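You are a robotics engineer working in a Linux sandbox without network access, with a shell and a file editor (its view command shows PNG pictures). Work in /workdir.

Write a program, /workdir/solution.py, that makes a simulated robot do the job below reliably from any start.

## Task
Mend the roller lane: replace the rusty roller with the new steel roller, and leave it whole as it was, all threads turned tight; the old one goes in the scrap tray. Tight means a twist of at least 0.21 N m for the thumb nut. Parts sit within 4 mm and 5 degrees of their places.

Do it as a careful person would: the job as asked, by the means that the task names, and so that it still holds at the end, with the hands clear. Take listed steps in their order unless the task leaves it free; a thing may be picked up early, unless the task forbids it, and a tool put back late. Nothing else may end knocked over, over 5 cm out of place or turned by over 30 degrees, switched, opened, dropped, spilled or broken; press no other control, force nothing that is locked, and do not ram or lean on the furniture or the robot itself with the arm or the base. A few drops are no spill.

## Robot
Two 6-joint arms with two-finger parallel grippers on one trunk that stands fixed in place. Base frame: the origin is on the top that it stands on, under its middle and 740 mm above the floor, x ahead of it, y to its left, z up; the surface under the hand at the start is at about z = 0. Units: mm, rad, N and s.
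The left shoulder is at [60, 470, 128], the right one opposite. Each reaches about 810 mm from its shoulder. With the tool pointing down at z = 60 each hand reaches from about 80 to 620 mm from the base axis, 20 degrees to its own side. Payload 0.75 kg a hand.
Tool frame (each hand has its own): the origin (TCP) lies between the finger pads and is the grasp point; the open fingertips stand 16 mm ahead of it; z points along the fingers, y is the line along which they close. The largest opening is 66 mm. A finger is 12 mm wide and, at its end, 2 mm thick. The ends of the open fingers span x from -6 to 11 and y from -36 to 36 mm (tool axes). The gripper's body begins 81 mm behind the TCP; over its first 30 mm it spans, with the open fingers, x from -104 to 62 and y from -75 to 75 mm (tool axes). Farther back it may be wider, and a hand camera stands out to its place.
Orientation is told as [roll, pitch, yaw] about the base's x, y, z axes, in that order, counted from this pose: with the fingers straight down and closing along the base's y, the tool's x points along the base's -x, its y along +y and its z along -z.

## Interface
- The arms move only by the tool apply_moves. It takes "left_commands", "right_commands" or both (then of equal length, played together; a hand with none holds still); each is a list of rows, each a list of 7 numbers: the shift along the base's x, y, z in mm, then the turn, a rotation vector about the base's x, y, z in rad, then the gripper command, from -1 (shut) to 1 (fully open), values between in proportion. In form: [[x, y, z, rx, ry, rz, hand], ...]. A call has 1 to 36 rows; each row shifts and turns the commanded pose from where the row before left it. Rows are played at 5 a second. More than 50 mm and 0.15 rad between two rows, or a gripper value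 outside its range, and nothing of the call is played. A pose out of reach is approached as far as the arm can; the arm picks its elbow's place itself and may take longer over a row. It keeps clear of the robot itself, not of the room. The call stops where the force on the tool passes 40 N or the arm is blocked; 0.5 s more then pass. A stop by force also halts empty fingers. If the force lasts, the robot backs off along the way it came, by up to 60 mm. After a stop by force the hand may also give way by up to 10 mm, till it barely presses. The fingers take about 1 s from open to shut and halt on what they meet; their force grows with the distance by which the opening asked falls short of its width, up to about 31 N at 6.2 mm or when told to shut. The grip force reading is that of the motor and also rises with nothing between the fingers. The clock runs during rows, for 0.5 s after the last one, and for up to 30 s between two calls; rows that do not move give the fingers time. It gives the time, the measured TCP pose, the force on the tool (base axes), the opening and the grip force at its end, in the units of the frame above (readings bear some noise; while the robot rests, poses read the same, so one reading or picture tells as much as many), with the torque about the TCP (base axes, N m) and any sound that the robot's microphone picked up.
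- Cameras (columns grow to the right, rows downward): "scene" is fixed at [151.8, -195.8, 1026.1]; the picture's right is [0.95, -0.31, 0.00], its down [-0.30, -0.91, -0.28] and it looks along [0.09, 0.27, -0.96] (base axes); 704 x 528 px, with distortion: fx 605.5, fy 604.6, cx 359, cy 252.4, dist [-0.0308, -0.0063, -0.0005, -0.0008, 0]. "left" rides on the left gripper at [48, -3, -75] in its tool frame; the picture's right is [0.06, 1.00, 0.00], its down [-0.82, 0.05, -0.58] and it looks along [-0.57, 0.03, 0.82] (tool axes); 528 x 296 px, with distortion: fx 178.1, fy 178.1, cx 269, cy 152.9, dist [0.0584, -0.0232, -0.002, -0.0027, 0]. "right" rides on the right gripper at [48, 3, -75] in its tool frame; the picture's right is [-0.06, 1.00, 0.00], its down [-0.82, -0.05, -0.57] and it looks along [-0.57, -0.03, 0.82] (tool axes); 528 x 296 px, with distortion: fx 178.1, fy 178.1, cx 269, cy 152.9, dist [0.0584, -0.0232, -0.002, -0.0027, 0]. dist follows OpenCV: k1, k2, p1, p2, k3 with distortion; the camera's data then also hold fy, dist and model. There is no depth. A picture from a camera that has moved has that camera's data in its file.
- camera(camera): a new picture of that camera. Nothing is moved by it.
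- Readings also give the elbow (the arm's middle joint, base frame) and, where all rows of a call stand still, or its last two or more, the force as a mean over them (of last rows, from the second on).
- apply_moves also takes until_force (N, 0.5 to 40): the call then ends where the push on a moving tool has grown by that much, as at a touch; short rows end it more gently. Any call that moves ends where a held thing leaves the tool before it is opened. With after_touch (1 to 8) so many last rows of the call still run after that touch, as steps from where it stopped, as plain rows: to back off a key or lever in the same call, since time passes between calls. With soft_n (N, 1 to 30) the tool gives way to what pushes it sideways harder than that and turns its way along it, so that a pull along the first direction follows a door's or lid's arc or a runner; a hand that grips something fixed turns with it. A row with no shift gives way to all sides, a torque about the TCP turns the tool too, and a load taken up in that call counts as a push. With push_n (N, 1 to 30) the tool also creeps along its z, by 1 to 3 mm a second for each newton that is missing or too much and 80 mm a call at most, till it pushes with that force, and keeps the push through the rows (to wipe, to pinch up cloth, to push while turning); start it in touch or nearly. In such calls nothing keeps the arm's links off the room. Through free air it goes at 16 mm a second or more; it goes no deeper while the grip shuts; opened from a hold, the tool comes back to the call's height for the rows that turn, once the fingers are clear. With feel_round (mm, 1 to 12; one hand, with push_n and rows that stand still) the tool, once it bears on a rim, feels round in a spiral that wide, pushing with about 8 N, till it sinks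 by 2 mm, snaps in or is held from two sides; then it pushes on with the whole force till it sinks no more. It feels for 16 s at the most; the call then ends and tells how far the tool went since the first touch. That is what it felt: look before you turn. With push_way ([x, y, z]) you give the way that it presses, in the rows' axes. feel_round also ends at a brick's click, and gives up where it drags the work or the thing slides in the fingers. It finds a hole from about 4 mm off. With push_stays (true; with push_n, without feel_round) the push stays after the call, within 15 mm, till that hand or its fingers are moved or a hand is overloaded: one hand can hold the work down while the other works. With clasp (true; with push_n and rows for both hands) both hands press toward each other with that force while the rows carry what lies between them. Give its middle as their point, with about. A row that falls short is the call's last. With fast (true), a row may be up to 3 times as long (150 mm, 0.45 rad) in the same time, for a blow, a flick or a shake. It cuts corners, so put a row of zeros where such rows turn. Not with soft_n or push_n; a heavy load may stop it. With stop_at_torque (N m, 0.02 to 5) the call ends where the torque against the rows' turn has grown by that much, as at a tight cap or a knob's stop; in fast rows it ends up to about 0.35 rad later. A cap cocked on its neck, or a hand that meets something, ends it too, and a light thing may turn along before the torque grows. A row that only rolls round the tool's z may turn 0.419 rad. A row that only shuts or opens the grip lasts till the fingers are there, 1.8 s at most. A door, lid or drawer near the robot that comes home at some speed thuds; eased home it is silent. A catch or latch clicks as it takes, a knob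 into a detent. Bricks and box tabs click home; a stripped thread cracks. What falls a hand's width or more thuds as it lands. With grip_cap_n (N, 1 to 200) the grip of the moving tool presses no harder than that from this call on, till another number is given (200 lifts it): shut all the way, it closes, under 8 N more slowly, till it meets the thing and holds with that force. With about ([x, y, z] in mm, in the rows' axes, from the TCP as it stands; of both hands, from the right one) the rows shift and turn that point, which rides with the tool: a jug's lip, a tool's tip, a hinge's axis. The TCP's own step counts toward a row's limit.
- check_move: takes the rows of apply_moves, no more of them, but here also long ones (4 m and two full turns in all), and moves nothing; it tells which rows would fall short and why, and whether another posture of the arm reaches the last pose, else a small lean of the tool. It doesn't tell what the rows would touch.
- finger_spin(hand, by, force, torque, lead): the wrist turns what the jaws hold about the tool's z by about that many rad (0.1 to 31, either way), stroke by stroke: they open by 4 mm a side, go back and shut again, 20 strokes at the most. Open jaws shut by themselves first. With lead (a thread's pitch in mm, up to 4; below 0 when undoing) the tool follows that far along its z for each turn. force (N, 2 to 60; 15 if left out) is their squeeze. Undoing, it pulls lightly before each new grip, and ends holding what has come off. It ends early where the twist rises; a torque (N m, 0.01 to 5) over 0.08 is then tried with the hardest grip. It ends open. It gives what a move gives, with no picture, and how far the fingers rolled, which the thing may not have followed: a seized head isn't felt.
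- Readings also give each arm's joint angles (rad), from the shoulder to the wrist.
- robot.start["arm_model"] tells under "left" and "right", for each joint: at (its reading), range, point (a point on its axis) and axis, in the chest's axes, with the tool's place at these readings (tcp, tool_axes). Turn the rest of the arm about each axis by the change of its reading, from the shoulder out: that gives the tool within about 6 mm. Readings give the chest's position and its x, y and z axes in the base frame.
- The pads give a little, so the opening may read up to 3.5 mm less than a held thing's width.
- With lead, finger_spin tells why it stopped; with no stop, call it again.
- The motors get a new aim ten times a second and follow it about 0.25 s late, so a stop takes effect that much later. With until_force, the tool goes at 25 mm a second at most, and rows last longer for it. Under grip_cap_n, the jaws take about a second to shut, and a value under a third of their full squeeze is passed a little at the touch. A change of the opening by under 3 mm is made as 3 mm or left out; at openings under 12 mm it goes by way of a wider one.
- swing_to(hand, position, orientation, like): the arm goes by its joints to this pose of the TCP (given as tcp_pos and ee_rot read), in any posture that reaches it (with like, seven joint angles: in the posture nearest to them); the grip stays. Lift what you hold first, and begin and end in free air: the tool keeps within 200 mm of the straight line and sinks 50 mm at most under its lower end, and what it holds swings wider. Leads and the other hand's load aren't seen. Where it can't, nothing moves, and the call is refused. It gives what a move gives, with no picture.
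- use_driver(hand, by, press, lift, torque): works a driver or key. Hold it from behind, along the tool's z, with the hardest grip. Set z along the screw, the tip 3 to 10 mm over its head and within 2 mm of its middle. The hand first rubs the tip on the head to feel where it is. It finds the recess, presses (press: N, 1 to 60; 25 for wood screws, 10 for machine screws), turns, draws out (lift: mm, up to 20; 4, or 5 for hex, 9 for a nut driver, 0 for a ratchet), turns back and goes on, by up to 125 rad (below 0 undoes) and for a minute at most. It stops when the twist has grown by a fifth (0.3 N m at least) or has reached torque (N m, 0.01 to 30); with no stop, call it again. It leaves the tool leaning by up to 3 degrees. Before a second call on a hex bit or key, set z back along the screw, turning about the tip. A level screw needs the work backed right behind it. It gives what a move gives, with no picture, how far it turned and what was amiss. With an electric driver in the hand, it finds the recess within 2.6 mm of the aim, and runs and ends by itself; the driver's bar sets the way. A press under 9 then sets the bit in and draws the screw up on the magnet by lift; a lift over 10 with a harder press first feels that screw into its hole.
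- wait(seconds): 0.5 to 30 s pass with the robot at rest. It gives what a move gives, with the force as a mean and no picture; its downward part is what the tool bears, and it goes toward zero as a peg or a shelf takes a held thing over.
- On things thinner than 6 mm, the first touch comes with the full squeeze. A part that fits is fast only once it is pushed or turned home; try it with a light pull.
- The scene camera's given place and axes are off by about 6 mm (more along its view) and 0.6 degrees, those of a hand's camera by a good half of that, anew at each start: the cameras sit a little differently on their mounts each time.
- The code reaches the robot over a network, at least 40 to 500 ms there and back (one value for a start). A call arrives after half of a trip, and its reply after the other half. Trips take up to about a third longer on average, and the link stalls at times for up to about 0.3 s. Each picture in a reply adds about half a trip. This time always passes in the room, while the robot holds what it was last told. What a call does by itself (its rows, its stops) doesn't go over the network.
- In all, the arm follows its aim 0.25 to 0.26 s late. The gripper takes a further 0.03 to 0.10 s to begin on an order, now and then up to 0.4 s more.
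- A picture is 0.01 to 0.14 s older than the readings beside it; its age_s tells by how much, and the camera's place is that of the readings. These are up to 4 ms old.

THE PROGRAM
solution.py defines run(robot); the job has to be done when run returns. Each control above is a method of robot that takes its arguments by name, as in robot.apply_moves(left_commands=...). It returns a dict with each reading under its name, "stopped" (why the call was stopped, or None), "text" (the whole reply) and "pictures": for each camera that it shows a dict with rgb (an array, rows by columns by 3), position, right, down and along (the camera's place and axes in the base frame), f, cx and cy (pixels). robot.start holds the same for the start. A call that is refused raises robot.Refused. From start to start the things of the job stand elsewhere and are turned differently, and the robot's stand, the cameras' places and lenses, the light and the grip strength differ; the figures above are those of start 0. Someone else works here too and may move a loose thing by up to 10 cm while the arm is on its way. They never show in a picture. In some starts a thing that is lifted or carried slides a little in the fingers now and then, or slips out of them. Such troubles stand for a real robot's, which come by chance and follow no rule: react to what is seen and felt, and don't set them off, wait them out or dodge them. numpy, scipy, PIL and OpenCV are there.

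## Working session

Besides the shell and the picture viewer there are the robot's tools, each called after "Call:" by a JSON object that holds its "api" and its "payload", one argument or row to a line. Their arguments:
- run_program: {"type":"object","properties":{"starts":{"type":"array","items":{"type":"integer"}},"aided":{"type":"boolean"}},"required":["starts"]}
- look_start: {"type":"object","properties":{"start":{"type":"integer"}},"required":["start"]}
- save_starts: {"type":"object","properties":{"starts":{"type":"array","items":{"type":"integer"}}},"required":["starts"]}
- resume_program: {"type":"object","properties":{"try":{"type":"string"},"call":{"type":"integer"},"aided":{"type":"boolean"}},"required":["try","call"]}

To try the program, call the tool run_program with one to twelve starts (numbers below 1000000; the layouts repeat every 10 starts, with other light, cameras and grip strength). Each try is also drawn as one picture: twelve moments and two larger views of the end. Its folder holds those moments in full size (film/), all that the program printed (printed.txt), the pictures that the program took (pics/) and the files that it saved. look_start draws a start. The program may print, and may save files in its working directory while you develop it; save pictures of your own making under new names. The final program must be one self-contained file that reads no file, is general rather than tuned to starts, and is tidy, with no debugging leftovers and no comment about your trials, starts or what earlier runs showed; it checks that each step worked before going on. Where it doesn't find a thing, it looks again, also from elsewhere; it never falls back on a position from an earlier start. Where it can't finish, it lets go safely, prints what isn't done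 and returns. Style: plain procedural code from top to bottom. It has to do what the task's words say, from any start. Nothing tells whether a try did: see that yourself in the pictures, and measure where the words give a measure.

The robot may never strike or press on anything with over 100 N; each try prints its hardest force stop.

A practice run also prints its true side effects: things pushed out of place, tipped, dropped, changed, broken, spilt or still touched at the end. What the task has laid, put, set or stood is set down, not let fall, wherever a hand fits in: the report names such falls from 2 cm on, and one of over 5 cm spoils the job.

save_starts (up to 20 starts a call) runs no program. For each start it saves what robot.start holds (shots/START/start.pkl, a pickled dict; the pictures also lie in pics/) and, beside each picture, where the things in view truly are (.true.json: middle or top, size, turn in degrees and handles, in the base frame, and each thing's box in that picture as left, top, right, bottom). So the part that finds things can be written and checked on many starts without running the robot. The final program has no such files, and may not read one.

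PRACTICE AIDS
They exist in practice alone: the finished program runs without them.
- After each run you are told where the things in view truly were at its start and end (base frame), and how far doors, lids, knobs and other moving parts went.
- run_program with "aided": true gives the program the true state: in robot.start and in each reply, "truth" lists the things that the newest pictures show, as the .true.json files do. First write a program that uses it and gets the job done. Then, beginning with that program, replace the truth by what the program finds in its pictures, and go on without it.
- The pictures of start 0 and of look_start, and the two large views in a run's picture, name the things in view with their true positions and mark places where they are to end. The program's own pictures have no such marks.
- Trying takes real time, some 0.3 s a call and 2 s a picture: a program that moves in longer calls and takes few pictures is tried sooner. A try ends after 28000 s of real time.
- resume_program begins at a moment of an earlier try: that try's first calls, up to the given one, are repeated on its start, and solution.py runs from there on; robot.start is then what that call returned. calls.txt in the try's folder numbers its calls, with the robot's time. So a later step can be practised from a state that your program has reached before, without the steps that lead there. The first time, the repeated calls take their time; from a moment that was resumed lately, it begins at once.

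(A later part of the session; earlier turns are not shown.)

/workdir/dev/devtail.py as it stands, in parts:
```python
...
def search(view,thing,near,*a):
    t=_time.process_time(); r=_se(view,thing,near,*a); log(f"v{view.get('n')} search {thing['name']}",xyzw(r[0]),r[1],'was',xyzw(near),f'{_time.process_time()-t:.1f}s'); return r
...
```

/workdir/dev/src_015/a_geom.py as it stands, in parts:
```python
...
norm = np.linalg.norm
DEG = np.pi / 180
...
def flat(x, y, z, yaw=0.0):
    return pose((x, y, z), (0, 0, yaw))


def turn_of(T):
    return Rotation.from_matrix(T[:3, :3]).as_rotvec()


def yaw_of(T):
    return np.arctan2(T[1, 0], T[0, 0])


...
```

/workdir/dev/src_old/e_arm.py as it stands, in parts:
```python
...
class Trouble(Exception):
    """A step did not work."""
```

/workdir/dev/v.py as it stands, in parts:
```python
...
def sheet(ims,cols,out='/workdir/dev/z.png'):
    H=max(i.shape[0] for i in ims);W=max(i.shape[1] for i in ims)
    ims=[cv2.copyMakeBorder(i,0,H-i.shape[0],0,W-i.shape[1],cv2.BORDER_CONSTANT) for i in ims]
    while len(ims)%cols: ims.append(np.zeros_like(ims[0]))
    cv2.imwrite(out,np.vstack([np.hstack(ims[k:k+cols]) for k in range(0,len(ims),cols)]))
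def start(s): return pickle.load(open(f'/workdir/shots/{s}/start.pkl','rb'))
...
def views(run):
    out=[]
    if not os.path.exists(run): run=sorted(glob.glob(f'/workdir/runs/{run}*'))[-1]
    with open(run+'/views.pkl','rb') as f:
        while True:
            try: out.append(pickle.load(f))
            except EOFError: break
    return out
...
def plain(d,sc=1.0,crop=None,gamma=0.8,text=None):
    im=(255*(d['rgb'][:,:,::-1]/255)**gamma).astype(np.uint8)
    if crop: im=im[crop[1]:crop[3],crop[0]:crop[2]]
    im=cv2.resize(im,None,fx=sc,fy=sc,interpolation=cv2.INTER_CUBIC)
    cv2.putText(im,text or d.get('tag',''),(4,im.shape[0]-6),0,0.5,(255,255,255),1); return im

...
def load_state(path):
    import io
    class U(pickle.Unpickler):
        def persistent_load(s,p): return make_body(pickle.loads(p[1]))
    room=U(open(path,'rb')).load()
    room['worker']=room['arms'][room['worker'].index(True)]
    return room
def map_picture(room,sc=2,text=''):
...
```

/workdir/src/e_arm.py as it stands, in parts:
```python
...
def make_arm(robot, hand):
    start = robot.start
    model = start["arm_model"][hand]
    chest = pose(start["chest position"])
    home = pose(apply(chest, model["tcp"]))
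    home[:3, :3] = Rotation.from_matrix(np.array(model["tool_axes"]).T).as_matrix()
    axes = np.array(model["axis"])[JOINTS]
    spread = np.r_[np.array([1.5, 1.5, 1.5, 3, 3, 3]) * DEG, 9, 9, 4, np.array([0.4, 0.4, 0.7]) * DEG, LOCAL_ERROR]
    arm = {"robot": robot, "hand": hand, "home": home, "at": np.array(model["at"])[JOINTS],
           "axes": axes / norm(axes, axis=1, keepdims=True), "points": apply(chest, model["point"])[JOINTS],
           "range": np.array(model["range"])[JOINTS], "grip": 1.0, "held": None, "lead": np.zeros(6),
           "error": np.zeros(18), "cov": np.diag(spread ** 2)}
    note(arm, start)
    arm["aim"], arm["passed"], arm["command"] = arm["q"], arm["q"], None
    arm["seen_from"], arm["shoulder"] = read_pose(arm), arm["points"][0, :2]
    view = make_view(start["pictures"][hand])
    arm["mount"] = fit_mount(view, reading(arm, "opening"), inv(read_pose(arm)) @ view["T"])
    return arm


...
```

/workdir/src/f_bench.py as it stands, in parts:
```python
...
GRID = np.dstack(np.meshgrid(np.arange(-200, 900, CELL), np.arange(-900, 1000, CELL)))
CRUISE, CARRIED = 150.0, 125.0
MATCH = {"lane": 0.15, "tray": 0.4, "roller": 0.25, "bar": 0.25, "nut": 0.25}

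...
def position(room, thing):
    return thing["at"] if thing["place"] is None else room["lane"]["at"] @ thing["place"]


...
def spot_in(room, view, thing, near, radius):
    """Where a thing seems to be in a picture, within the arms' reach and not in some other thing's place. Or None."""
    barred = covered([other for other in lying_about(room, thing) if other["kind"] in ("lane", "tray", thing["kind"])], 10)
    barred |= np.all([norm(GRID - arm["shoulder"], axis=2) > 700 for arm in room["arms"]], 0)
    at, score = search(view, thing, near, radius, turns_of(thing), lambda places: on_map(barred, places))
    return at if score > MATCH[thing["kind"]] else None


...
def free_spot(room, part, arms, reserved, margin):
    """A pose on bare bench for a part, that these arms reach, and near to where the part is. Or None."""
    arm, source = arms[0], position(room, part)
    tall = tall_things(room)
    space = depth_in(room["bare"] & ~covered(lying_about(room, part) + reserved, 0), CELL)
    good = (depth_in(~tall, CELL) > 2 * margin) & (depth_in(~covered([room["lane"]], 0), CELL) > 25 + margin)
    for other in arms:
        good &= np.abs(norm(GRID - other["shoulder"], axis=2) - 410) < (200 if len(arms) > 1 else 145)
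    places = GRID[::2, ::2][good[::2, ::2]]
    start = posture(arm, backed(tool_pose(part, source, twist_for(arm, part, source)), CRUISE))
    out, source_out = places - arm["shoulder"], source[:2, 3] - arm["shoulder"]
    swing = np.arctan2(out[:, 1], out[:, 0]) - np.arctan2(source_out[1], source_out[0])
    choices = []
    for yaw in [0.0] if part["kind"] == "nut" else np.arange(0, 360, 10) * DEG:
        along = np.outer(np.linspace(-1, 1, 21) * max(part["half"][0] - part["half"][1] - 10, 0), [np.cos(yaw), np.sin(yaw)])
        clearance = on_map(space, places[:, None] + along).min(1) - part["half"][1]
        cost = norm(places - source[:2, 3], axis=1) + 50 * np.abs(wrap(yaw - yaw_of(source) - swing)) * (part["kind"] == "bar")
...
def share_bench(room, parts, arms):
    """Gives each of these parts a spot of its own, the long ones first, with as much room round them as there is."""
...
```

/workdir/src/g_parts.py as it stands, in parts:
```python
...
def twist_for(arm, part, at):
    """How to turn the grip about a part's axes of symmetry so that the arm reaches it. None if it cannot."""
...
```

Call:
{"api": "run_program", "payload": {
  "starts": [11,12,13,14,15,16,17,18,19,10],
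  "aided": true
}}

```text
start 11: the program ran to its end; ended at 88 s after 30 calls; force stops 0; side effects: none; picture: runs/016_start11/film.png
truly, at the start (base frame, mm): roller lane frame middle [297.0, 263.0, 51.0], turned -111.0 degrees; steel roller middle [346.0, 392.0, 45.0], turned -111.0 degrees; steel roller middle [327.0, 340.0, 45.0], turned -111.0 degrees; steel roller middle [307.0, 289.0, 45.0], turned -111.0 degrees; steel roller middle [355.0, -76.0, 30.0], turned -90.0 degrees; steel roller middle [268.0, 186.0, 45.0], turned -111.0 degrees; steel roller middle [248.0, 135.0, 45.0], turned -111.0 degrees; keeper bar middle [217.0, 294.0, 56.0], turned -111.0 degrees; guide rail middle [217.0, 294.0, 75.0], turned -111.0 degrees; keeper bar middle [377.0, 233.0, 56.0], turned -111.0 degrees; guide rail middle [377.0, 233.0, 75.0], turned -111.0 degrees; thumb nut middle [217.0, 294.0, 96.0], turned -111.0 degrees; thumb nut middle [377.0, 233.0, 96.0], turned -111.0 degrees; rusty roller middle [287.0, 238.0, 45.0], turned -111.0 degrees; scrap tray top [412.0, -179.0, 4.0], turned -83.0 degrees; scrap tray middle [412.0, -179.0, 18.0], turned -83.0 degrees
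truly, at the end (base frame, mm): roller lane frame middle [297.0, 263.0, 51.0], turned -111.0 degrees; steel roller middle [346.0, 392.0, 45.0], turned -111.0 degrees; steel roller middle [327.0, 340.0, 45.0], turned -111.0 degrees; steel roller middle [307.0, 289.0, 45.0], turned -111.0 degrees; steel roller middle [355.0, -76.0, 30.0], turned -90.0 degrees; steel roller middle [268.0, 186.0, 45.0], turned -111.0 degrees; steel roller middle [248.0, 135.0, 45.0], turned -111.0 degrees; keeper bar middle [217.0, 294.0, 56.0], turned -111.0 degrees; guide rail middle [217.0, 294.0, 75.0], turned -111.0 degrees; keeper bar middle [377.0, 233.0, 56.0], turned -111.0 degrees; guide rail middle [377.0, 233.0, 75.0], turned -111.0 degrees; thumb nut middle [217.0, 294.0, 96.0], turned -111.0 degrees; thumb nut middle [377.0, 233.0, 96.0], turned -111.0 degrees; rusty roller middle [287.0, 238.0, 45.0], turned -111.0 degrees; scrap tray top [412.0, -179.0, 4.0], turned -83.0 degrees
lane [10.5  3.1] 0.3; spare [14.8  1.7] 0.4;

start 12: the program ran to its end; ended at 88 s after 29 calls; force stops 0; side effects: none; picture: runs/016_start12/film.png
truly, at the start (base frame, mm): roller lane frame middle [335.0, 227.0, 51.0], turned -95.0 degrees; steel roller middle [347.0, 364.0, 45.0], turned -95.0 degrees; steel roller middle [342.0, 309.0, 45.0], turned -95.0 degrees; steel roller middle [338.0, 254.0, 45.0], turned -95.0 degrees; steel roller middle [355.0, -76.0, 30.0], turned -90.0 degrees; steel roller middle [328.0, 145.0, 45.0], turned -95.0 degrees; steel roller middle [323.0, 90.0, 45.0], turned -95.0 degrees; keeper bar middle [250.0, 234.0, 56.0], turned -95.0 degrees; guide rail middle [250.0, 234.0, 75.0], turned -95.0 degrees; keeper bar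 middle [420.0, 220.0, 56.0], turned -95.0 degrees; guide rail middle [420.0, 220.0, 75.0], turned -95.0 degrees; thumb nut middle [250.0, 234.0, 96.0], turned -95.0 degrees; thumb nut middle [420.0, 220.0, 96.0], turned -95.0 degrees; rusty roller middle [333.0, 200.0, 45.0], turned -95.0 degrees; scrap tray top [467.0, -214.0, 4.0], turned -96.0 degrees; roller lane leaflet middle [608.0, 169.0, 133.0], turned -87.0 degrees
truly, at the end (base frame, mm): roller lane frame middle [335.0, 227.0, 51.0], turned -95.0 degrees; steel roller middle [347.0, 364.0, 45.0], turned -95.0 degrees; steel roller middle [342.0, 309.0, 45.0], turned -95.0 degrees; steel roller middle [338.0, 254.0, 45.0], turned -95.0 degrees; steel roller middle [355.0, -76.0, 30.0], turned -90.0 degrees; steel roller middle [328.0, 145.0, 45.0], turned -95.0 degrees; steel roller middle [323.0, 90.0, 45.0], turned -95.0 degrees; keeper bar middle [250.0, 234.0, 56.0], turned -95.0 degrees; guide rail middle [250.0, 234.0, 75.0], turned -95.0 degrees; keeper bar middle [420.0, 220.0, 56.0], turned -95.0 degrees; guide rail middle [420.0, 220.0, 75.0], turned -95.0 degrees; thumb nut middle [250.0, 234.0, 96.0], turned -95.0 degrees; thumb nut middle [420.0, 220.0, 96.0], turned -95.0 degrees; rusty roller middle [333.0, 200.0, 45.0], turned -95.0 degrees; scrap tray top [467.0, -214.0, 4.0], turned -96.0 degrees
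lane [5.5 3.5] 0.3; spare [12.5  4.2] 1.3;

start 13: the program ran to its end; ended at 98 s after 32 calls; force stops 0; side effects: none; picture: runs/016_start13/film.png
truly, at the start (base frame, mm): roller lane frame middle [275.0, 218.0, 51.0], turned -77.0 degrees; steel roller middle [245.0, 352.0, 45.0], turned -77.0 degrees; steel roller middle [257.0, 298.0, 45.0], turned -77.0 degrees; steel roller middle [269.0, 245.0, 45.0], turned -77.0 degrees; steel roller middle [255.0, -76.0, 30.0], turned -90.0 degrees; steel roller middle [294.0, 138.0, 45.0], turned -77.0 degrees; steel roller middle [306.0, 84.0, 45.0], turned -77.0 degrees; keeper bar middle [192.0, 199.0, 56.0], turned -77.0 degrees; guide rail middle [192.0, 199.0, 75.0], turned -77.0 degrees; keeper bar middle [359.0, 237.0, 56.0], turned -77.0 degrees; guide rail middle [359.0, 237.0, 75.0], turned -77.0 degrees; thumb nut middle [192.0, 199.0, 96.0], turned -77.0 degrees; thumb nut middle [359.0, 237.0, 96.0], turned -77.0 degrees; rusty roller middle [281.0, 191.0, 45.0], turned -77.0 degrees; scrap tray top [223.0, -178.0, 4.0], turned -95.0 degrees; scrap tray middle [223.0, -178.0, 18.0], turned -95.0 degrees
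truly, at the end (base frame, mm): roller lane frame middle [275.0, 218.0, 51.0], turned -77.0 degrees; steel roller middle [245.0, 352.0, 45.0], turned -77.0 degrees; steel roller middle [257.0, 298.0, 45.0], turned -77.0 degrees; steel roller middle [269.0, 245.0, 45.0], turned -77.0 degrees; steel roller middle [255.0, -76.0, 30.0], turned -90.0 degrees; steel roller middle [294.0, 138.0, 45.0], turned -77.0 degrees; steel roller middle [306.0, 84.0, 45.0], turned -77.0 degrees; keeper bar middle [192.0, 199.0, 56.0], turned -77.0 degrees; guide rail middle [192.0, 199.0, 75.0], turned -77.0 degrees; keeper bar middle [359.0, 237.0, 56.0], turned -77.0 degrees; guide rail middle [359.0, 237.0, 75.0], turned -77.0 degrees; thumb nut middle [192.0, 199.0, 96.0], turned -77.0 degrees; thumb nut middle [359.0, 237.0, 96.0], turned -77.0 degrees; rusty roller middle [281.0, 191.0, 45.0], turned -77.0 degrees; scrap tray top [223.0, -178.0, 4.0], turned -95.0 degrees
lane [-7.5  1.4] -0.4; spare [-7.4  2.2] -0.6;

start 14: the program ran to its end; ended at 105 s after 35 calls; force stops 0; side effects: none; picture: runs/016_start14/film.png
truly, at the start (base frame, mm): roller lane frame middle [232.0, 165.0, 51.0], turned -66.0 degrees; steel roller middle [176.0, 290.0, 45.0], turned -66.0 degrees; steel roller middle [198.0, 240.0, 45.0], turned -66.0 degrees; steel roller middle [220.0, 190.0, 45.0], turned -66.0 degrees; steel roller middle [255.0, -76.0, 30.0], turned -90.0 degrees; steel roller middle [265.0, 89.0, 45.0], turned -66.0 degrees; steel roller middle [287.0, 39.0, 45.0], turned -66.0 degrees; keeper bar middle [153.0, 130.0, 56.0], turned -66.0 degrees; guide rail middle [153.0, 130.0, 75.0], turned -66.0 degrees; keeper bar middle [310.0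, 199.0, 56.0], turned -66.0 degrees; guide rail middle [310.0, 199.0, 75.0], turned -66.0 degrees; thumb nut middle [153.0, 130.0, 96.0], turned -66.0 degrees; thumb nut middle [310.0, 199.0, 96.0], turned -66.0 degrees; rusty roller middle [243.0, 139.0, 45.0], turned -66.0 degrees; scrap tray top [389.0, -192.0, 4.0], turned -86.0 degrees; roller lane leaflet middle [541.0, 102.0, 133.0], turned -90.0 degrees
truly, at the end (base frame, mm): roller lane frame middle [232.0, 165.0, 51.0], turned -66.0 degrees; steel roller middle [176.0, 290.0, 45.0], turned -66.0 degrees; steel roller middle [198.0, 240.0, 45.0], turned -66.0 degrees; steel roller middle [220.0, 190.0, 45.0], turned -66.0 degrees; steel roller middle [255.0, -76.0, 30.0], turned -90.0 degrees; steel roller middle [265.0, 89.0, 45.0], turned -66.0 degrees; steel roller middle [287.0, 39.0, 45.0], turned -66.0 degrees; keeper bar middle [153.0, 130.0, 56.0], turned -66.0 degrees; guide rail middle [153.0, 130.0, 75.0], turned -66.0 degrees; keeper bar middle [310.0, 199.0, 56.0], turned -66.0 degrees; guide rail middle [310.0, 199.0, 75.0], turned -66.0 degrees; thumb nut middle [153.0, 130.0, 96.0], turned -66.0 degrees; thumb nut middle [310.0, 199.0, 96.0], turned -66.0 degrees; rusty roller middle [243.0, 139.0, 45.0], turned -66.0 degrees; scrap tray top [389.0, -192.0, 4.0], turned -86.0 degrees
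lane [-9.4  0.6] 3.5; spare [-1.1  5.1] 1.0;

start 15: the program ran to its end; ended at 95 s after 33 calls; force stops 0; side effects: none; picture: runs/016_start15/film.png
truly, at the start (base frame, mm): roller lane frame middle [295.0, 213.0, 51.0], turned -74.0 degrees; steel roller middle [257.0, 345.0, 45.0], turned -74.0 degrees; steel roller middle [272.0, 292.0, 45.0], turned -74.0 degrees; steel roller middle [288.0, 240.0, 45.0], turned -74.0 degrees; steel roller middle [255.0, -76.0, 30.0], turned -90.0 degrees; steel roller middle [318.0, 134.0, 45.0], turned -74.0 degrees; steel roller middle [333.0, 81.0, 45.0], turned -74.0 degrees; keeper bar middle [213.0, 190.0, 56.0], turned -74.0 degrees; guide rail middle [213.0, 190.0, 75.0], turned -74.0 degrees; keeper bar middle [377.0, 237.0, 56.0], turned -74.0 degrees; guide rail middle [377.0, 237.0, 75.0], turned -74.0 degrees; thumb nut middle [213.0, 190.0, 96.0], turned -74.0 degrees; thumb nut middle [377.0, 237.0, 96.0], turned -74.0 degrees; rusty roller middle [303.0, 187.0, 45.0], turned -74.0 degrees; scrap tray top [146.0, -214.0, 4.0], turned -73.0 degrees; scrap tray middle [146.0, -214.0, 18.0], turned -73.0 degrees
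truly, at the end (base frame, mm): roller lane frame middle [295.0, 213.0, 51.0], turned -74.0 degrees; steel roller middle [257.0, 345.0, 45.0], turned -74.0 degrees; steel roller middle [272.0, 292.0, 45.0], turned -74.0 degrees; steel roller middle [288.0, 240.0, 45.0], turned -74.0 degrees; steel roller middle [255.0, -76.0, 30.0], turned -90.0 degrees; steel roller middle [318.0, 134.0, 45.0], turned -74.0 degrees; steel roller middle [333.0, 81.0, 45.0], turned -74.0 degrees; keeper bar middle [213.0, 190.0, 56.0], turned -74.0 degrees; guide rail middle [213.0, 190.0, 75.0], turned -74.0 degrees; keeper bar middle [377.0, 237.0, 56.0], turned -74.0 degrees; guide rail middle [377.0, 237.0, 75.0], turned -74.0 degrees; thumb nut middle [213.0, 190.0, 96.0], turned -74.0 degrees; thumb nut middle [377.0, 237.0, 96.0], turned -74.0 degrees; rusty roller middle [303.0, 187.0, 45.0], turned -74.0 degrees; scrap tray top [146.0, -214.0, 4.0], turned -73.0 degrees
lane [-3.  -1.5] 0.3; spare [-1.  -2.1] 0.9;

start 16: the program ran to its end; ended at 91 s after 29 calls; force stops 0; side effects: none; picture: runs/016_start16/film.png
truly, at the start (base frame, mm): roller lane frame middle [280.0, 237.0, 51.0], turned -100.0 degrees; steel roller middle [303.0, 373.0, 45.0], turned -100.0 degrees; steel roller middle [294.0, 319.0, 45.0], turned -100.0 degrees; steel roller middle [284.0, 264.0, 45.0], turned -100.0 degrees; steel roller middle [355.0, -76.0, 30.0], turned -90.0 degrees; steel roller middle [265.0, 156.0, 45.0], turned -100.0 degrees; steel roller middle [256.0, 102.0, 45.0], turned -100.0 degrees; keeper bar middle [195.0, 252.0, 56.0], turned -100.0 degrees; guide rail middle [195.0, 252.0, 75.0], turned -100.0 degrees; keeper bar middle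 [364.0, 222.0, 56.0], turned -100.0 degrees; guide rail middle [364.0, 222.0, 75.0], turned -100.0 degrees; thumb nut middle [195.0, 252.0, 96.0], turned -100.0 degrees; thumb nut middle [364.0, 222.0, 96.0], turned -100.0 degrees; rusty roller middle [275.0, 210.0, 45.0], turned -100.0 degrees; scrap tray top [423.0, -192.0, 4.0], turned -94.0 degrees; roller lane leaflet middle [623.0, 103.0, 133.0], turned -94.0 degrees
truly, at the end (base frame, mm): roller lane frame middle [280.0, 237.0, 51.0], turned -100.0 degrees; steel roller middle [303.0, 373.0, 45.0], turned -100.0 degrees; steel roller middle [294.0, 319.0, 45.0], turned -100.0 degrees; steel roller middle [284.0, 264.0, 45.0], turned -100.0 degrees; steel roller middle [355.0, -76.0, 30.0], turned -90.0 degrees; steel roller middle [265.0, 156.0, 45.0], turned -100.0 degrees; steel roller middle [256.0, 102.0, 45.0], turned -100.0 degrees; keeper bar middle [195.0, 252.0, 56.0], turned -100.0 degrees; guide rail middle [195.0, 252.0, 75.0], turned -100.0 degrees; keeper bar middle [364.0, 222.0, 56.0], turned -100.0 degrees; guide rail middle [364.0, 222.0, 75.0], turned -100.0 degrees; thumb nut middle [195.0, 252.0, 96.0], turned -100.0 degrees; thumb nut middle [364.0, 222.0, 96.0], turned -100.0 degrees; rusty roller middle [275.0, 210.0, 45.0], turned -100.0 degrees; scrap tray top [423.0, -192.0, 4.0], turned -94.0 degrees
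lane [9.  3.3] 0.3; spare [13.4  1.6] 1.3;

start 17: the program ran to its end; ended at 84 s after 31 calls; force stops 0; side effects: none; picture: runs/016_start17/film.png
truly, at the start (base frame, mm): roller lane frame middle [234.0, 192.0, 51.0], turned -89.0 degrees; steel roller middle [232.0, 330.0, 45.0], turned -89.0 degrees; steel roller middle [233.0, 275.0, 45.0], turned -89.0 degrees; steel roller middle [234.0, 220.0, 45.0], turned -89.0 degrees; steel roller middle [355.0, -76.0, 30.0], turned -90.0 degrees; steel roller middle [236.0, 110.0, 45.0], turned -89.0 degrees; steel roller middle [237.0, 55.0, 45.0], turned -89.0 degrees; keeper bar middle [149.0, 191.0, 56.0], turned -89.0 degrees; guide rail middle [149.0, 191.0, 75.0], turned -89.0 degrees; keeper bar middle [320.0, 194.0, 56.0], turned -89.0 degrees; guide rail middle [320.0, 194.0, 75.0], turned -89.0 degrees; thumb nut middle [149.0, 191.0, 96.0], turned -89.0 degrees; thumb nut middle [320.0, 194.0, 96.0], turned -89.0 degrees; rusty roller middle [235.0, 165.0, 45.0], turned -89.0 degrees; scrap tray top [342.0, -186.0, 4.0], turned -85.0 degrees; scrap tray middle [342.0, -186.0, 18.0], turned -85.0 degrees
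truly, at the end (base frame, mm): roller lane frame middle [234.0, 192.0, 51.0], turned -89.0 degrees; steel roller middle [232.0, 330.0, 45.0], turned -89.0 degrees; steel roller middle [233.0, 275.0, 45.0], turned -89.0 degrees; steel roller middle [234.0, 220.0, 45.0], turned -89.0 degrees; steel roller middle [355.0, -76.0, 30.0], turned -90.0 degrees; steel roller middle [236.0, 110.0, 45.0], turned -89.0 degrees; steel roller middle [237.0, 55.0, 45.0], turned -89.0 degrees; keeper bar middle [149.0, 191.0, 56.0], turned -89.0 degrees; guide rail middle [149.0, 191.0, 75.0], turned -89.0 degrees; keeper bar middle [320.0, 194.0, 56.0], turned -89.0 degrees; guide rail middle [320.0, 194.0, 75.0], turned -89.0 degrees; thumb nut middle [149.0, 191.0, 96.0], turned -89.0 degrees; thumb nut middle [320.0, 194.0, 96.0], turned -89.0 degrees; rusty roller middle [235.0, 165.0, 45.0], turned -89.0 degrees; scrap tray top [342.0, -186.0, 4.0], turned -85.0 degrees
lane [-7.  -5.9] 0.3; spare [-6.3 -7.9] 0.9;

start 18: the program ran to its end; ended at 126 s after 44 calls; force stops 0; side effects: none; picture: runs/016_start18/film.png
truly, at the start (base frame, mm): roller lane frame middle [287.0, 287.0, 51.0], turned -94.0 degrees; steel roller middle [296.0, 424.0, 45.0], turned -94.0 degrees; steel roller middle [292.0, 369.0, 45.0], turned -94.0 degrees; steel roller middle [289.0, 314.0, 45.0], turned -94.0 degrees; steel roller middle [255.0, -76.0, 30.0], turned -90.0 degrees; steel roller middle [281.0, 204.0, 45.0], turned -94.0 degrees; steel roller middle [278.0, 149.0, 45.0], turned -94.0 degrees; keeper bar middle [201.0, 292.0, 56.0], turned -94.0 degrees; guide rail middle [201.0, 292.0, 75.0], turned -94.0 degrees; keeper bar middle [372.0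, 281.0, 56.0], turned -94.0 degrees; guide rail middle [372.0, 281.0, 75.0], turned -94.0 degrees; thumb nut middle [201.0, 292.0, 96.0], turned -94.0 degrees; thumb nut middle [372.0, 281.0, 96.0], turned -94.0 degrees; rusty roller middle [285.0, 259.0, 45.0], turned -94.0 degrees; scrap tray top [277.0, -169.0, 4.0], turned -86.0 degrees; scrap tray middle [277.0, -169.0, 18.0], turned -86.0 degrees
truly, at the end (base frame, mm): roller lane frame middle [287.0, 287.0, 51.0], turned -94.0 degrees; steel roller middle [296.0, 424.0, 45.0], turned -94.0 degrees; steel roller middle [292.0, 369.0, 45.0], turned -94.0 degrees; steel roller middle [289.0, 314.0, 45.0], turned -94.0 degrees; steel roller middle [255.0, -76.0, 30.0], turned -90.0 degrees; steel roller middle [281.0, 204.0, 45.0], turned -94.0 degrees; steel roller middle [278.0, 149.0, 45.0], turned -94.0 degrees; keeper bar middle [201.0, 292.0, 56.0], turned -94.0 degrees; guide rail middle [201.0, 292.0, 75.0], turned -94.0 degrees; keeper bar middle [372.0, 281.0, 56.0], turned -94.0 degrees; guide rail middle [372.0, 281.0, 75.0], turned -94.0 degrees; thumb nut middle [201.0, 292.0, 96.0], turned -94.0 degrees; thumb nut middle [372.0, 281.0, 96.0], turned -94.0 degrees; rusty roller middle [285.0, 259.0, 45.0], turned -94.0 degrees; scrap tray top [277.0, -169.0, 4.0], turned -86.0 degrees
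lane [ 2.9 -1.8] -0.1; spare [-0.2 -2.5] -1.0;

start 19: the program ran to its end; ended at 87 s after 31 calls; force stops 0; side effects: none; picture: runs/016_start19/film.png
truly, at the start (base frame, mm): roller lane frame middle [397.0, 387.0, 51.0], turned -121.0 degrees; steel roller middle [468.0, 506.0, 45.0], turned -121.0 degrees; steel roller middle [440.0, 458.0, 45.0], turned -121.0 degrees; steel roller middle [412.0, 411.0, 45.0], turned -121.0 degrees; steel roller middle [355.0, -76.0, 30.0], turned -90.0 degrees; steel roller middle [355.0, 316.0, 45.0], turned -121.0 degrees; steel roller middle [327.0, 269.0, 45.0], turned -121.0 degrees; keeper bar middle [324.0, 431.0, 56.0], turned -121.0 degrees; guide rail middle [324.0, 431.0, 75.0], turned -121.0 degrees; keeper bar middle [471.0, 344.0, 56.0], turned -121.0 degrees; guide rail middle [471.0, 344.0, 75.0], turned -121.0 degrees; thumb nut middle [324.0, 431.0, 96.0], turned -121.0 degrees; thumb nut middle [471.0, 344.0, 96.0], turned -121.0 degrees; rusty roller middle [383.0, 364.0, 45.0], turned -121.0 degrees; scrap tray top [277.0, -182.0, 4.0], turned 103.0 degrees; scrap tray middle [277.0, -182.0, 18.0], turned 103.0 degrees
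truly, at the end (base frame, mm): roller lane frame middle [397.0, 387.0, 51.0], turned -121.0 degrees; steel roller middle [468.0, 506.0, 45.0], turned -121.0 degrees; steel roller middle [440.0, 458.0, 45.0], turned -121.0 degrees; steel roller middle [412.0, 411.0, 45.0], turned -121.0 degrees; steel roller middle [355.0, -76.0, 30.0], turned -90.0 degrees; steel roller middle [355.0, 316.0, 45.0], turned -121.0 degrees; steel roller middle [327.0, 269.0, 45.0], turned -121.0 degrees; keeper bar middle [324.0, 431.0, 56.0], turned -121.0 degrees; guide rail middle [324.0, 431.0, 75.0], turned -121.0 degrees; keeper bar middle [471.0, 344.0, 56.0], turned -121.0 degrees; guide rail middle [471.0, 344.0, 75.0], turned -121.0 degrees; thumb nut middle [324.0, 431.0, 96.0], turned -121.0 degrees; thumb nut middle [471.0, 344.0, 96.0], turned -121.0 degrees; rusty roller middle [383.0, 364.0, 45.0], turned -121.0 degrees; scrap tray top [277.0, -182.0, 4.0], turned 103.0 degrees
lane [-1.7 -7.2] 0.5; spare [ 3.1 -5.8] 1.2;

start 10: the program ran to its end; ended at 90 s after 31 calls; force stops 0; side effects: none; picture: runs/016_start10/film.png
truly, at the start (base frame, mm): roller lane frame middle [199.0, 149.0, 51.0], turned -91.0 degrees; steel roller middle [203.0, 286.0, 45.0], turned -91.0 degrees; steel roller middle [201.0, 231.0, 45.0], turned -91.0 degrees; steel roller middle [200.0, 176.0, 45.0], turned -91.0 degrees; steel roller middle [355.0, -76.0, 30.0], turned -90.0 degrees; steel roller middle [197.0, 66.0, 45.0], turned -91.0 degrees; steel roller middle [196.0, 11.0, 45.0], turned -91.0 degrees; keeper bar middle [114.0, 151.0, 56.0], turned -91.0 degrees; guide rail middle [114.0, 151.0, 75.0], turned -91.0 degrees; keeper bar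 middle [285.0, 146.0, 56.0], turned -91.0 degrees; guide rail middle [285.0, 146.0, 75.0], turned -91.0 degrees; thumb nut middle [114.0, 151.0, 96.0], turned -91.0 degrees; thumb nut middle [285.0, 146.0, 96.0], turned -91.0 degrees; rusty roller middle [199.0, 121.0, 45.0], turned -91.0 degrees; scrap tray top [351.0, -203.0, 4.0], turned -105.0 degrees; scrap tray middle [351.0, -203.0, 18.0], turned -105.0 degrees
truly, at the end (base frame, mm): roller lane frame middle [199.0, 149.0, 51.0], turned -91.0 degrees; steel roller middle [203.0, 286.0, 45.0], turned -91.0 degrees; steel roller middle [201.0, 231.0, 45.0], turned -91.0 degrees; steel roller middle [200.0, 176.0, 45.0], turned -91.0 degrees; steel roller middle [355.0, -76.0, 30.0], turned -90.0 degrees; steel roller middle [197.0, 66.0, 45.0], turned -91.0 degrees; steel roller middle [196.0, 11.0, 45.0], turned -91.0 degrees; keeper bar middle [114.0, 151.0, 56.0], turned -91.0 degrees; guide rail middle [114.0, 151.0, 75.0], turned -91.0 degrees; keeper bar middle [285.0, 146.0, 56.0], turned -91.0 degrees; guide rail middle [285.0, 146.0, 75.0], turned -91.0 degrees; thumb nut middle [114.0, 151.0, 96.0], turned -91.0 degrees; thumb nut middle [285.0, 146.0, 96.0], turned -91.0 degrees; rusty roller middle [199.0, 121.0, 45.0], turned -91.0 degrees; scrap tray top [351.0, -203.0, 4.0], turned -105.0 degrees
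lane [ -1.  -10.8] -1.4; spare [-0.7 -9.9] 0.0;
```

```bash
cd /workdir && sed -n 1,18p runs/016_start14/log.txt | cut -c1-170; echo; grep -n "search\|FAILED" runs/016_start18/log.txt | cut -c1-150; cat > dev/z.py <<'EOF'
exec(open('dev/v.py').read())
ims=[]
for p in sorted(glob.glob('runs/016_start*/state_*.pkl')):
    room=load_state(p); t=time.time(); parts=room['stacks'][0]+room['stacks'][1]
    try: share_bench(room,parts,[room['worker']])
    except Trouble as e: print(p,e)
    for q in parts:
        if q.get('spot') is not None: q['at'],q['place']=q['spot'],None
    out=[]
    for r,arms in ((room['rusty'],room['arms']),(room['spare'],room['arms'][::-1])):
        try:
            share_bench(room,[r],arms); out.append(r['spot'][:2,3])
        except Trouble as e: print(p,e)
    room['rusty']['at'],room['rusty']['place']=room['rusty'].get('spot'),None
    print(p,round(time.time()-t,1),out,twist_for(room['worker'],room['spare'],room['spare']['at']) is not None)
    ims.append(map_picture(room,1,text=p[9:16])[10:200,20:340])
sheet([cv2.resize(i,None,fx=1.25,fy=1.25) for i in ims],4)
EOF
python3 dev/z.py
```

```text
survey [c0]
  find_lane [c0]
    v0 search lane [225. 166.   0. -64.] 0.13 was [300. 100.   0. -90.] 1.4s
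    v1 search lane [222. 166.   0. -64.] 0.29 was [300. 100.   0. -90.] 1.1s
   -> 3
  inspect left lane 3 [c6]
    v2 search lane [223.3 156.7   0.  -60. ] 0.52 was [220.3 165.7   0.  -62. ] 0.7s
    v2 locate lane ok 0.75/551 at [ 240.7  178.7  199.5 -152.3] corr [-7.4  1.7 -1.1  1.8 -1.8 -0.2] thing [ 0.7  0.1  0.  -0.1]
    v3 search lane [224.  174.8   0.  -60.1] 0.43 was [221.  165.8   0.  -62.1] 0.7s
    v3 locate lane ok 0.81/556 at [131.6 170.5 203.   -5.3] corr [-0.1 -5.   0.5 -0.1 -0.1 -0.1] thing [ 0.1  2.6  0.  -0.3]
    v4 search lane [224.1 159.4   0.  -60.4] 0.43 was [221.1 168.4   0.  -62.4] 0.7s
    v4 locate lane ok 0.84/536 at [ 263.1  244.3  201.3 -119.1] corr [-2.2  3.8 -0.4 -0.  -0.1 -0.2] thing [ 1.5 -2.8  0.  -0.1]
   -> True
  v5 locate lane ok 0.82/304 at [379.2 385.7 257.2 -15.4] corr [-5.   4.7  0.7  0.2 -0.   0.2] thing [ 0.1 -0.   0.  -0. ]
  v6 locate lane FAILED 0.00/0 at [371.3 581.3 261.1  20. ] corr [ 0.  0.  0.  0.  0. -0.] thing [ 0.  0.  0. -0.]
  v7 locate lane FAILED 0.00/0 at [250.9 741.6 259.5  55. ] corr [ 0.  0.  0.  0. -0. -0.] thing [ 0.  0.  0. -0.]
  hunt scrap tray 17.5 [c18]
    v8 search scrap tray [ 390.  -191.    17.5    6. ] 0.67 was [300.  100.   17.5   0. ] 0.5s

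3:    v0 search lane [285. 280.   0. -96.] 0.51 was [300. 100.   0. -90.] 1.4s
6:    v1 search lane [289.8 288.3   0.  -96.2] 0.51 was [289.8 285.3   0.  -94.2] 0.6s
8:    v2 search lane [289.8 285.3   0.  -92.2] 0.45 was [289.8 285.3   0.  -94.2] 0.7s
10:    v3 search lane [289.8 282.1   0.  -92.1] 0.56 was [289.8 285.1   0.  -94.1] 0.7s
15:  v6 locate lane FAILED 0.00/0 at [249.3 739.2 259.9  54.9] corr [ 0.  0.  0. -0. -0.  0.] thing [ 0.  0.  0. -0.]
17:    v7 search scrap tray [ 279.  -170.    17.5    2. ] 0.97 was [300.  100.   17.5   0. ] 0.5s
19:      v8 search scrap tray [ 291.  -182.    17.5    4. ] 0.94 was [ 279.  -170.    17.5    2. ] 0.1s
21:      v9 search scrap tray [ 279.8 -168.    17.5    0.2] 0.84 was [ 279.8 -171.    17.5    2.2] 0.1s
23:      v10 search scrap tray [ 286.  -176.7   17.5    4.1] 0.82 was [ 280.  -170.7   17.5    2.1] 0.1s
27:    v11 search new roller [732. 672.  30. -90.] 0.57 was [300. 100.  30.   0.] 0.6s
29:      v12 search new roller [ 670.  780.   30. -140.] -0.04 was [732. 672.  30. -90.] 0.1s
30:      v13 search new roller [ 722.  694.   30. -104.] 0.08 was [732. 672.  30. -90.] 0.1s
31:      v14 search new roller [ 702.  752.   30. -112.] 0.08 was [732. 672.  30. -90.] 0.1s
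32:      v15 search new roller [704. 532.  30. -20.] -0.05 was [732. 672.  30. -90.] 0.1s
34:    v16 search new roller [254. -78.  30.  -2.] 0.79 was [300. 100.  30.   0.] 0.6s
36:      v17 search new roller [258. -78.  30.   0.] 0.61 was [254. -78.  30.  -2.] 0.1s
runs/016_start10/state_30.pkl 2.5 [array([ 140., -120.]), array([ 140., -120.])] False
runs/016_start11/state_29.pkl 0.8 [array([170., -70.]), array([180., -50.])] False
runs/016_start12/state_28.pkl 3.2 [array([ 140., -130.]), array([ 140., -130.])] False
runs/016_start13/state_31.pkl 3.4 [array([290.,   0.]), array([290.,   0.])] True
runs/016_start14/state_34.pkl 23.2 [array([ 130., -130.]), array([ 120., -130.])] True
runs/016_start15/state_32.pkl 17.6 [array([  60., -130.]), array([  90., -110.])] True
runs/016_start16/state_28.pkl 1.2 [array([ 180., -120.]), array([ 200., -120.])] False
runs/016_start17/state_30.pkl 14.3 [array([ 100., -130.]), array([ 100., -130.])] True
runs/016_start18/state_43.pkl 4.7 [array([370.,  10.]), array([ 100., -120.])] True
runs/016_start19/state_30.pkl 1.2 [array([160.,  10.]), array([180., -20.])] True
```

View /workdir/dev/z.png

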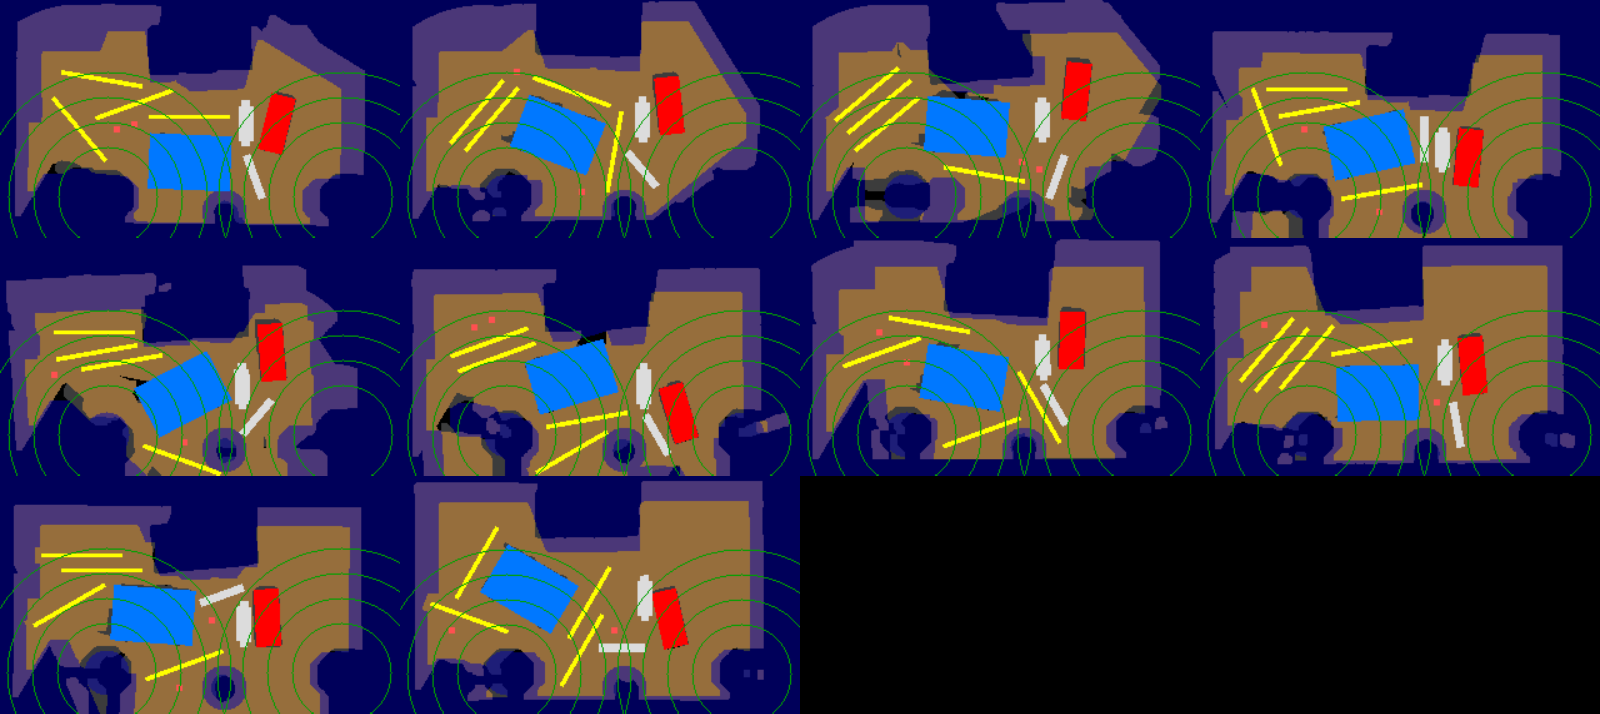

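```bash
cd /workdir && cat > dev/z.py <<'EOF'
exec(open('dev/v.py').read())
ims=[]
for s in (14,10,12,15,16,19):
    V=views(f'016_start{s}'); ims.append(plain(V[0],0.6,text=f"{s} {V[0]['T'][:3,3].round()}"))
sheet(ims,3)
EOF
python3 dev/z.py
```

```text
(no output)
```

View /workdir/dev/z.png

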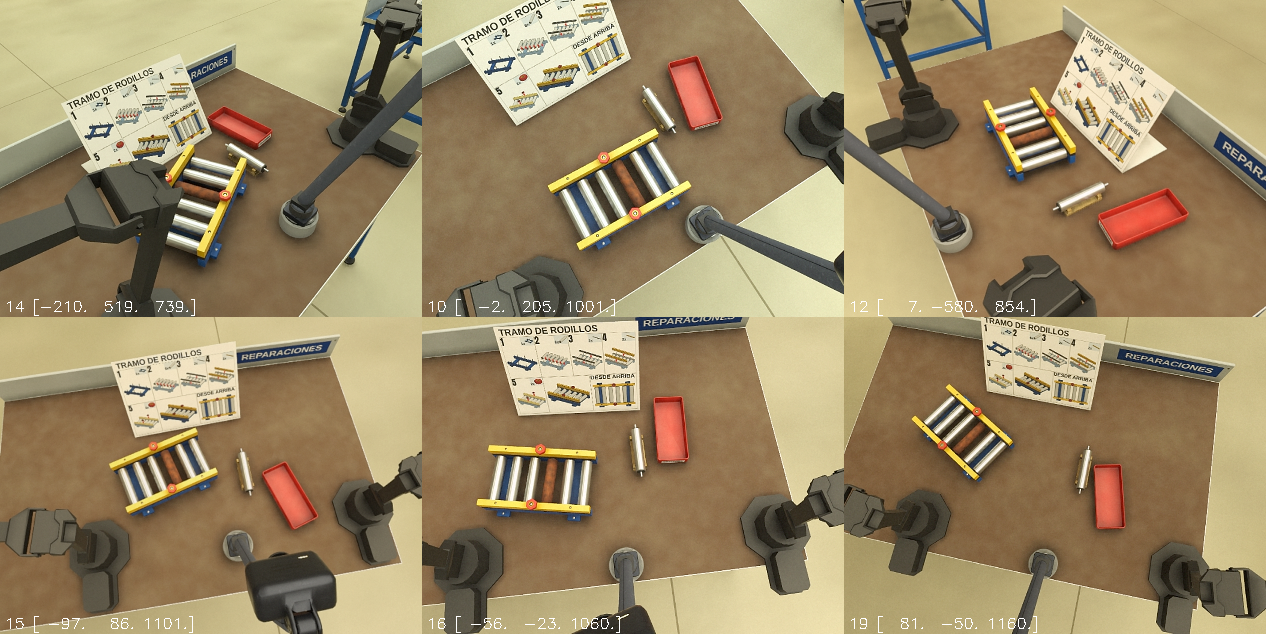

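```bash
cd /workdir && cat > dev/ed.py <<'EOF'
def sub(path,a,b,n=1):
    path='/workdir/'+path
    s=open(path).read(); assert s.count(a)>=1,(path,a)
    if n==1: assert s.count(a)==1,(path,a,s.count(a))
    open(path,'w').write(s.replace(a,b))
def redef(path,name,text):
    import re
    path='/workdir/'+path; s=open(path).read(); a=s.index('def '+name+'(')
    m=re.search(r'\n\n\n(?=\S)',s[a:]); b=a+m.start()+1 if m else len(s)
    open(path,'w').write(s[:a]+text.lstrip('\n')+s[b:] if text else s[:a]+s[b+2:])
EOF
python3 - <<'EOF'
exec(open('/workdir/dev/ed.py').read())
sub('src/f_bench.py','"lane": 0.15','"lane": 0.05')
sub('src/f_bench.py','axis=2) > 700','axis=2) > 630')
sub('src/e_arm.py','9, 9, 4, np.array([0.4, 0.4, 0.7])','11, 11, 4, np.array([0.4, 0.4, 1.5])')
sub('src/f_bench.py','''        good &= np.abs(norm(GRID - other["shoulder"], axis=2) - 410) < (200 if len(arms) > 1 else 145)
''','''        out = GRID - other["shoulder"]
        past_trunk = np.clip(-out @ other["shoulder"] / (norm(out, axis=2) ** 2 + 1), 0, 1)
        good &= np.abs(norm(out, axis=2) - 410) < (210 if len(arms) > 1 else 145)
        good &= norm(other["shoulder"] + past_trunk[..., None] * out, axis=2) > 135
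''')
redef('src/f_bench.py','share_bench','''
def share_bench(room, parts):
    """Gives each part a spot of its own, with as much room round it as there is. A roller's spot is for both arms."""
    for margin in (45, 37, 30, 24):
        reserved = []
        for part in sorted(parts, key=lambda part: ("roller", "bar", "nut").index(part["kind"])):
            arms = sorted(room["arms"], key=lambda arm: norm(position(room, part)[:2, 3] - arm["shoulder"]))
            part["spot"] = free_spot(room, part, arms if part["kind"] == "roller" else [room["worker"]], reserved, margin)
            if part["spot"] is None:
                break
            reserved.append(dict(part, at=part["spot"]))
        else:
            return margin
    raise Trouble(f"there is no free place for the {part['name']}")
''')
EOF
cat > dev/z.py <<'EOF'
exec(open('dev/v.py').read())
ims=[]
for p in sorted(glob.glob('runs/016_start*/state_*.pkl')):
    room=load_state(p); t=time.time(); parts=room['stacks'][0]+room['stacks'][1]+[room['rusty']]
    try: m=share_bench(room,parts)
    except Trouble as e: print(p,e)
    for q in parts:
        if q.get('spot') is not None: q['at'],q['place']=q['spot'],None
    r=room['rusty']
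    print(p,m,round(time.time()-t,1),r['at'][:2,3],[ (turn_of(flat(0,0,0,-yaw_of(t))@t)[0]/DEG).round() for t in [twist_for(a,r,r['at']) for a in room['arms']]])
    ims.append(map_picture(room,1,text=p[9:16])[10:200,20:340])
sheet([cv2.resize(i,None,fx=1.1,fy=1.1) for i in ims],4)
EOF
python3 dev/z.py
```

```text
runs/016_start10/state_30.pkl 45 2.5 [ 160. -140.] [np.float64(12.0), np.float64(0.0)]
runs/016_start11/state_29.pkl 45 0.8 [180.  20.] [np.float64(0.0), np.float64(0.0)]
runs/016_start12/state_28.pkl 30 26.2 [160.  10.] [np.float64(0.0), np.float64(0.0)]
runs/016_start13/state_31.pkl 24 1.5 [290.   0.] [np.float64(0.0), np.float64(0.0)]
runs/016_start14/state_34.pkl 24 17.1 [ 160. -140.] [np.float64(12.0), np.float64(0.0)]
runs/016_start15/state_32.pkl 37 8.7 [150.  70.] [np.float64(0.0), np.float64(0.0)]
runs/016_start16/state_28.pkl 37 1.6 [160.  10.] [np.float64(0.0), np.float64(0.0)]
runs/016_start17/state_30.pkl 45 8.0 [160. -90.] [np.float64(6.0), np.float64(0.0)]
runs/016_start18/state_43.pkl 37 4.7 [160.  10.] [np.float64(0.0), np.float64(0.0)]
runs/016_start19/state_30.pkl 45 1.0 [190.  20.] [np.float64(0.0), np.float64(0.0)]
```

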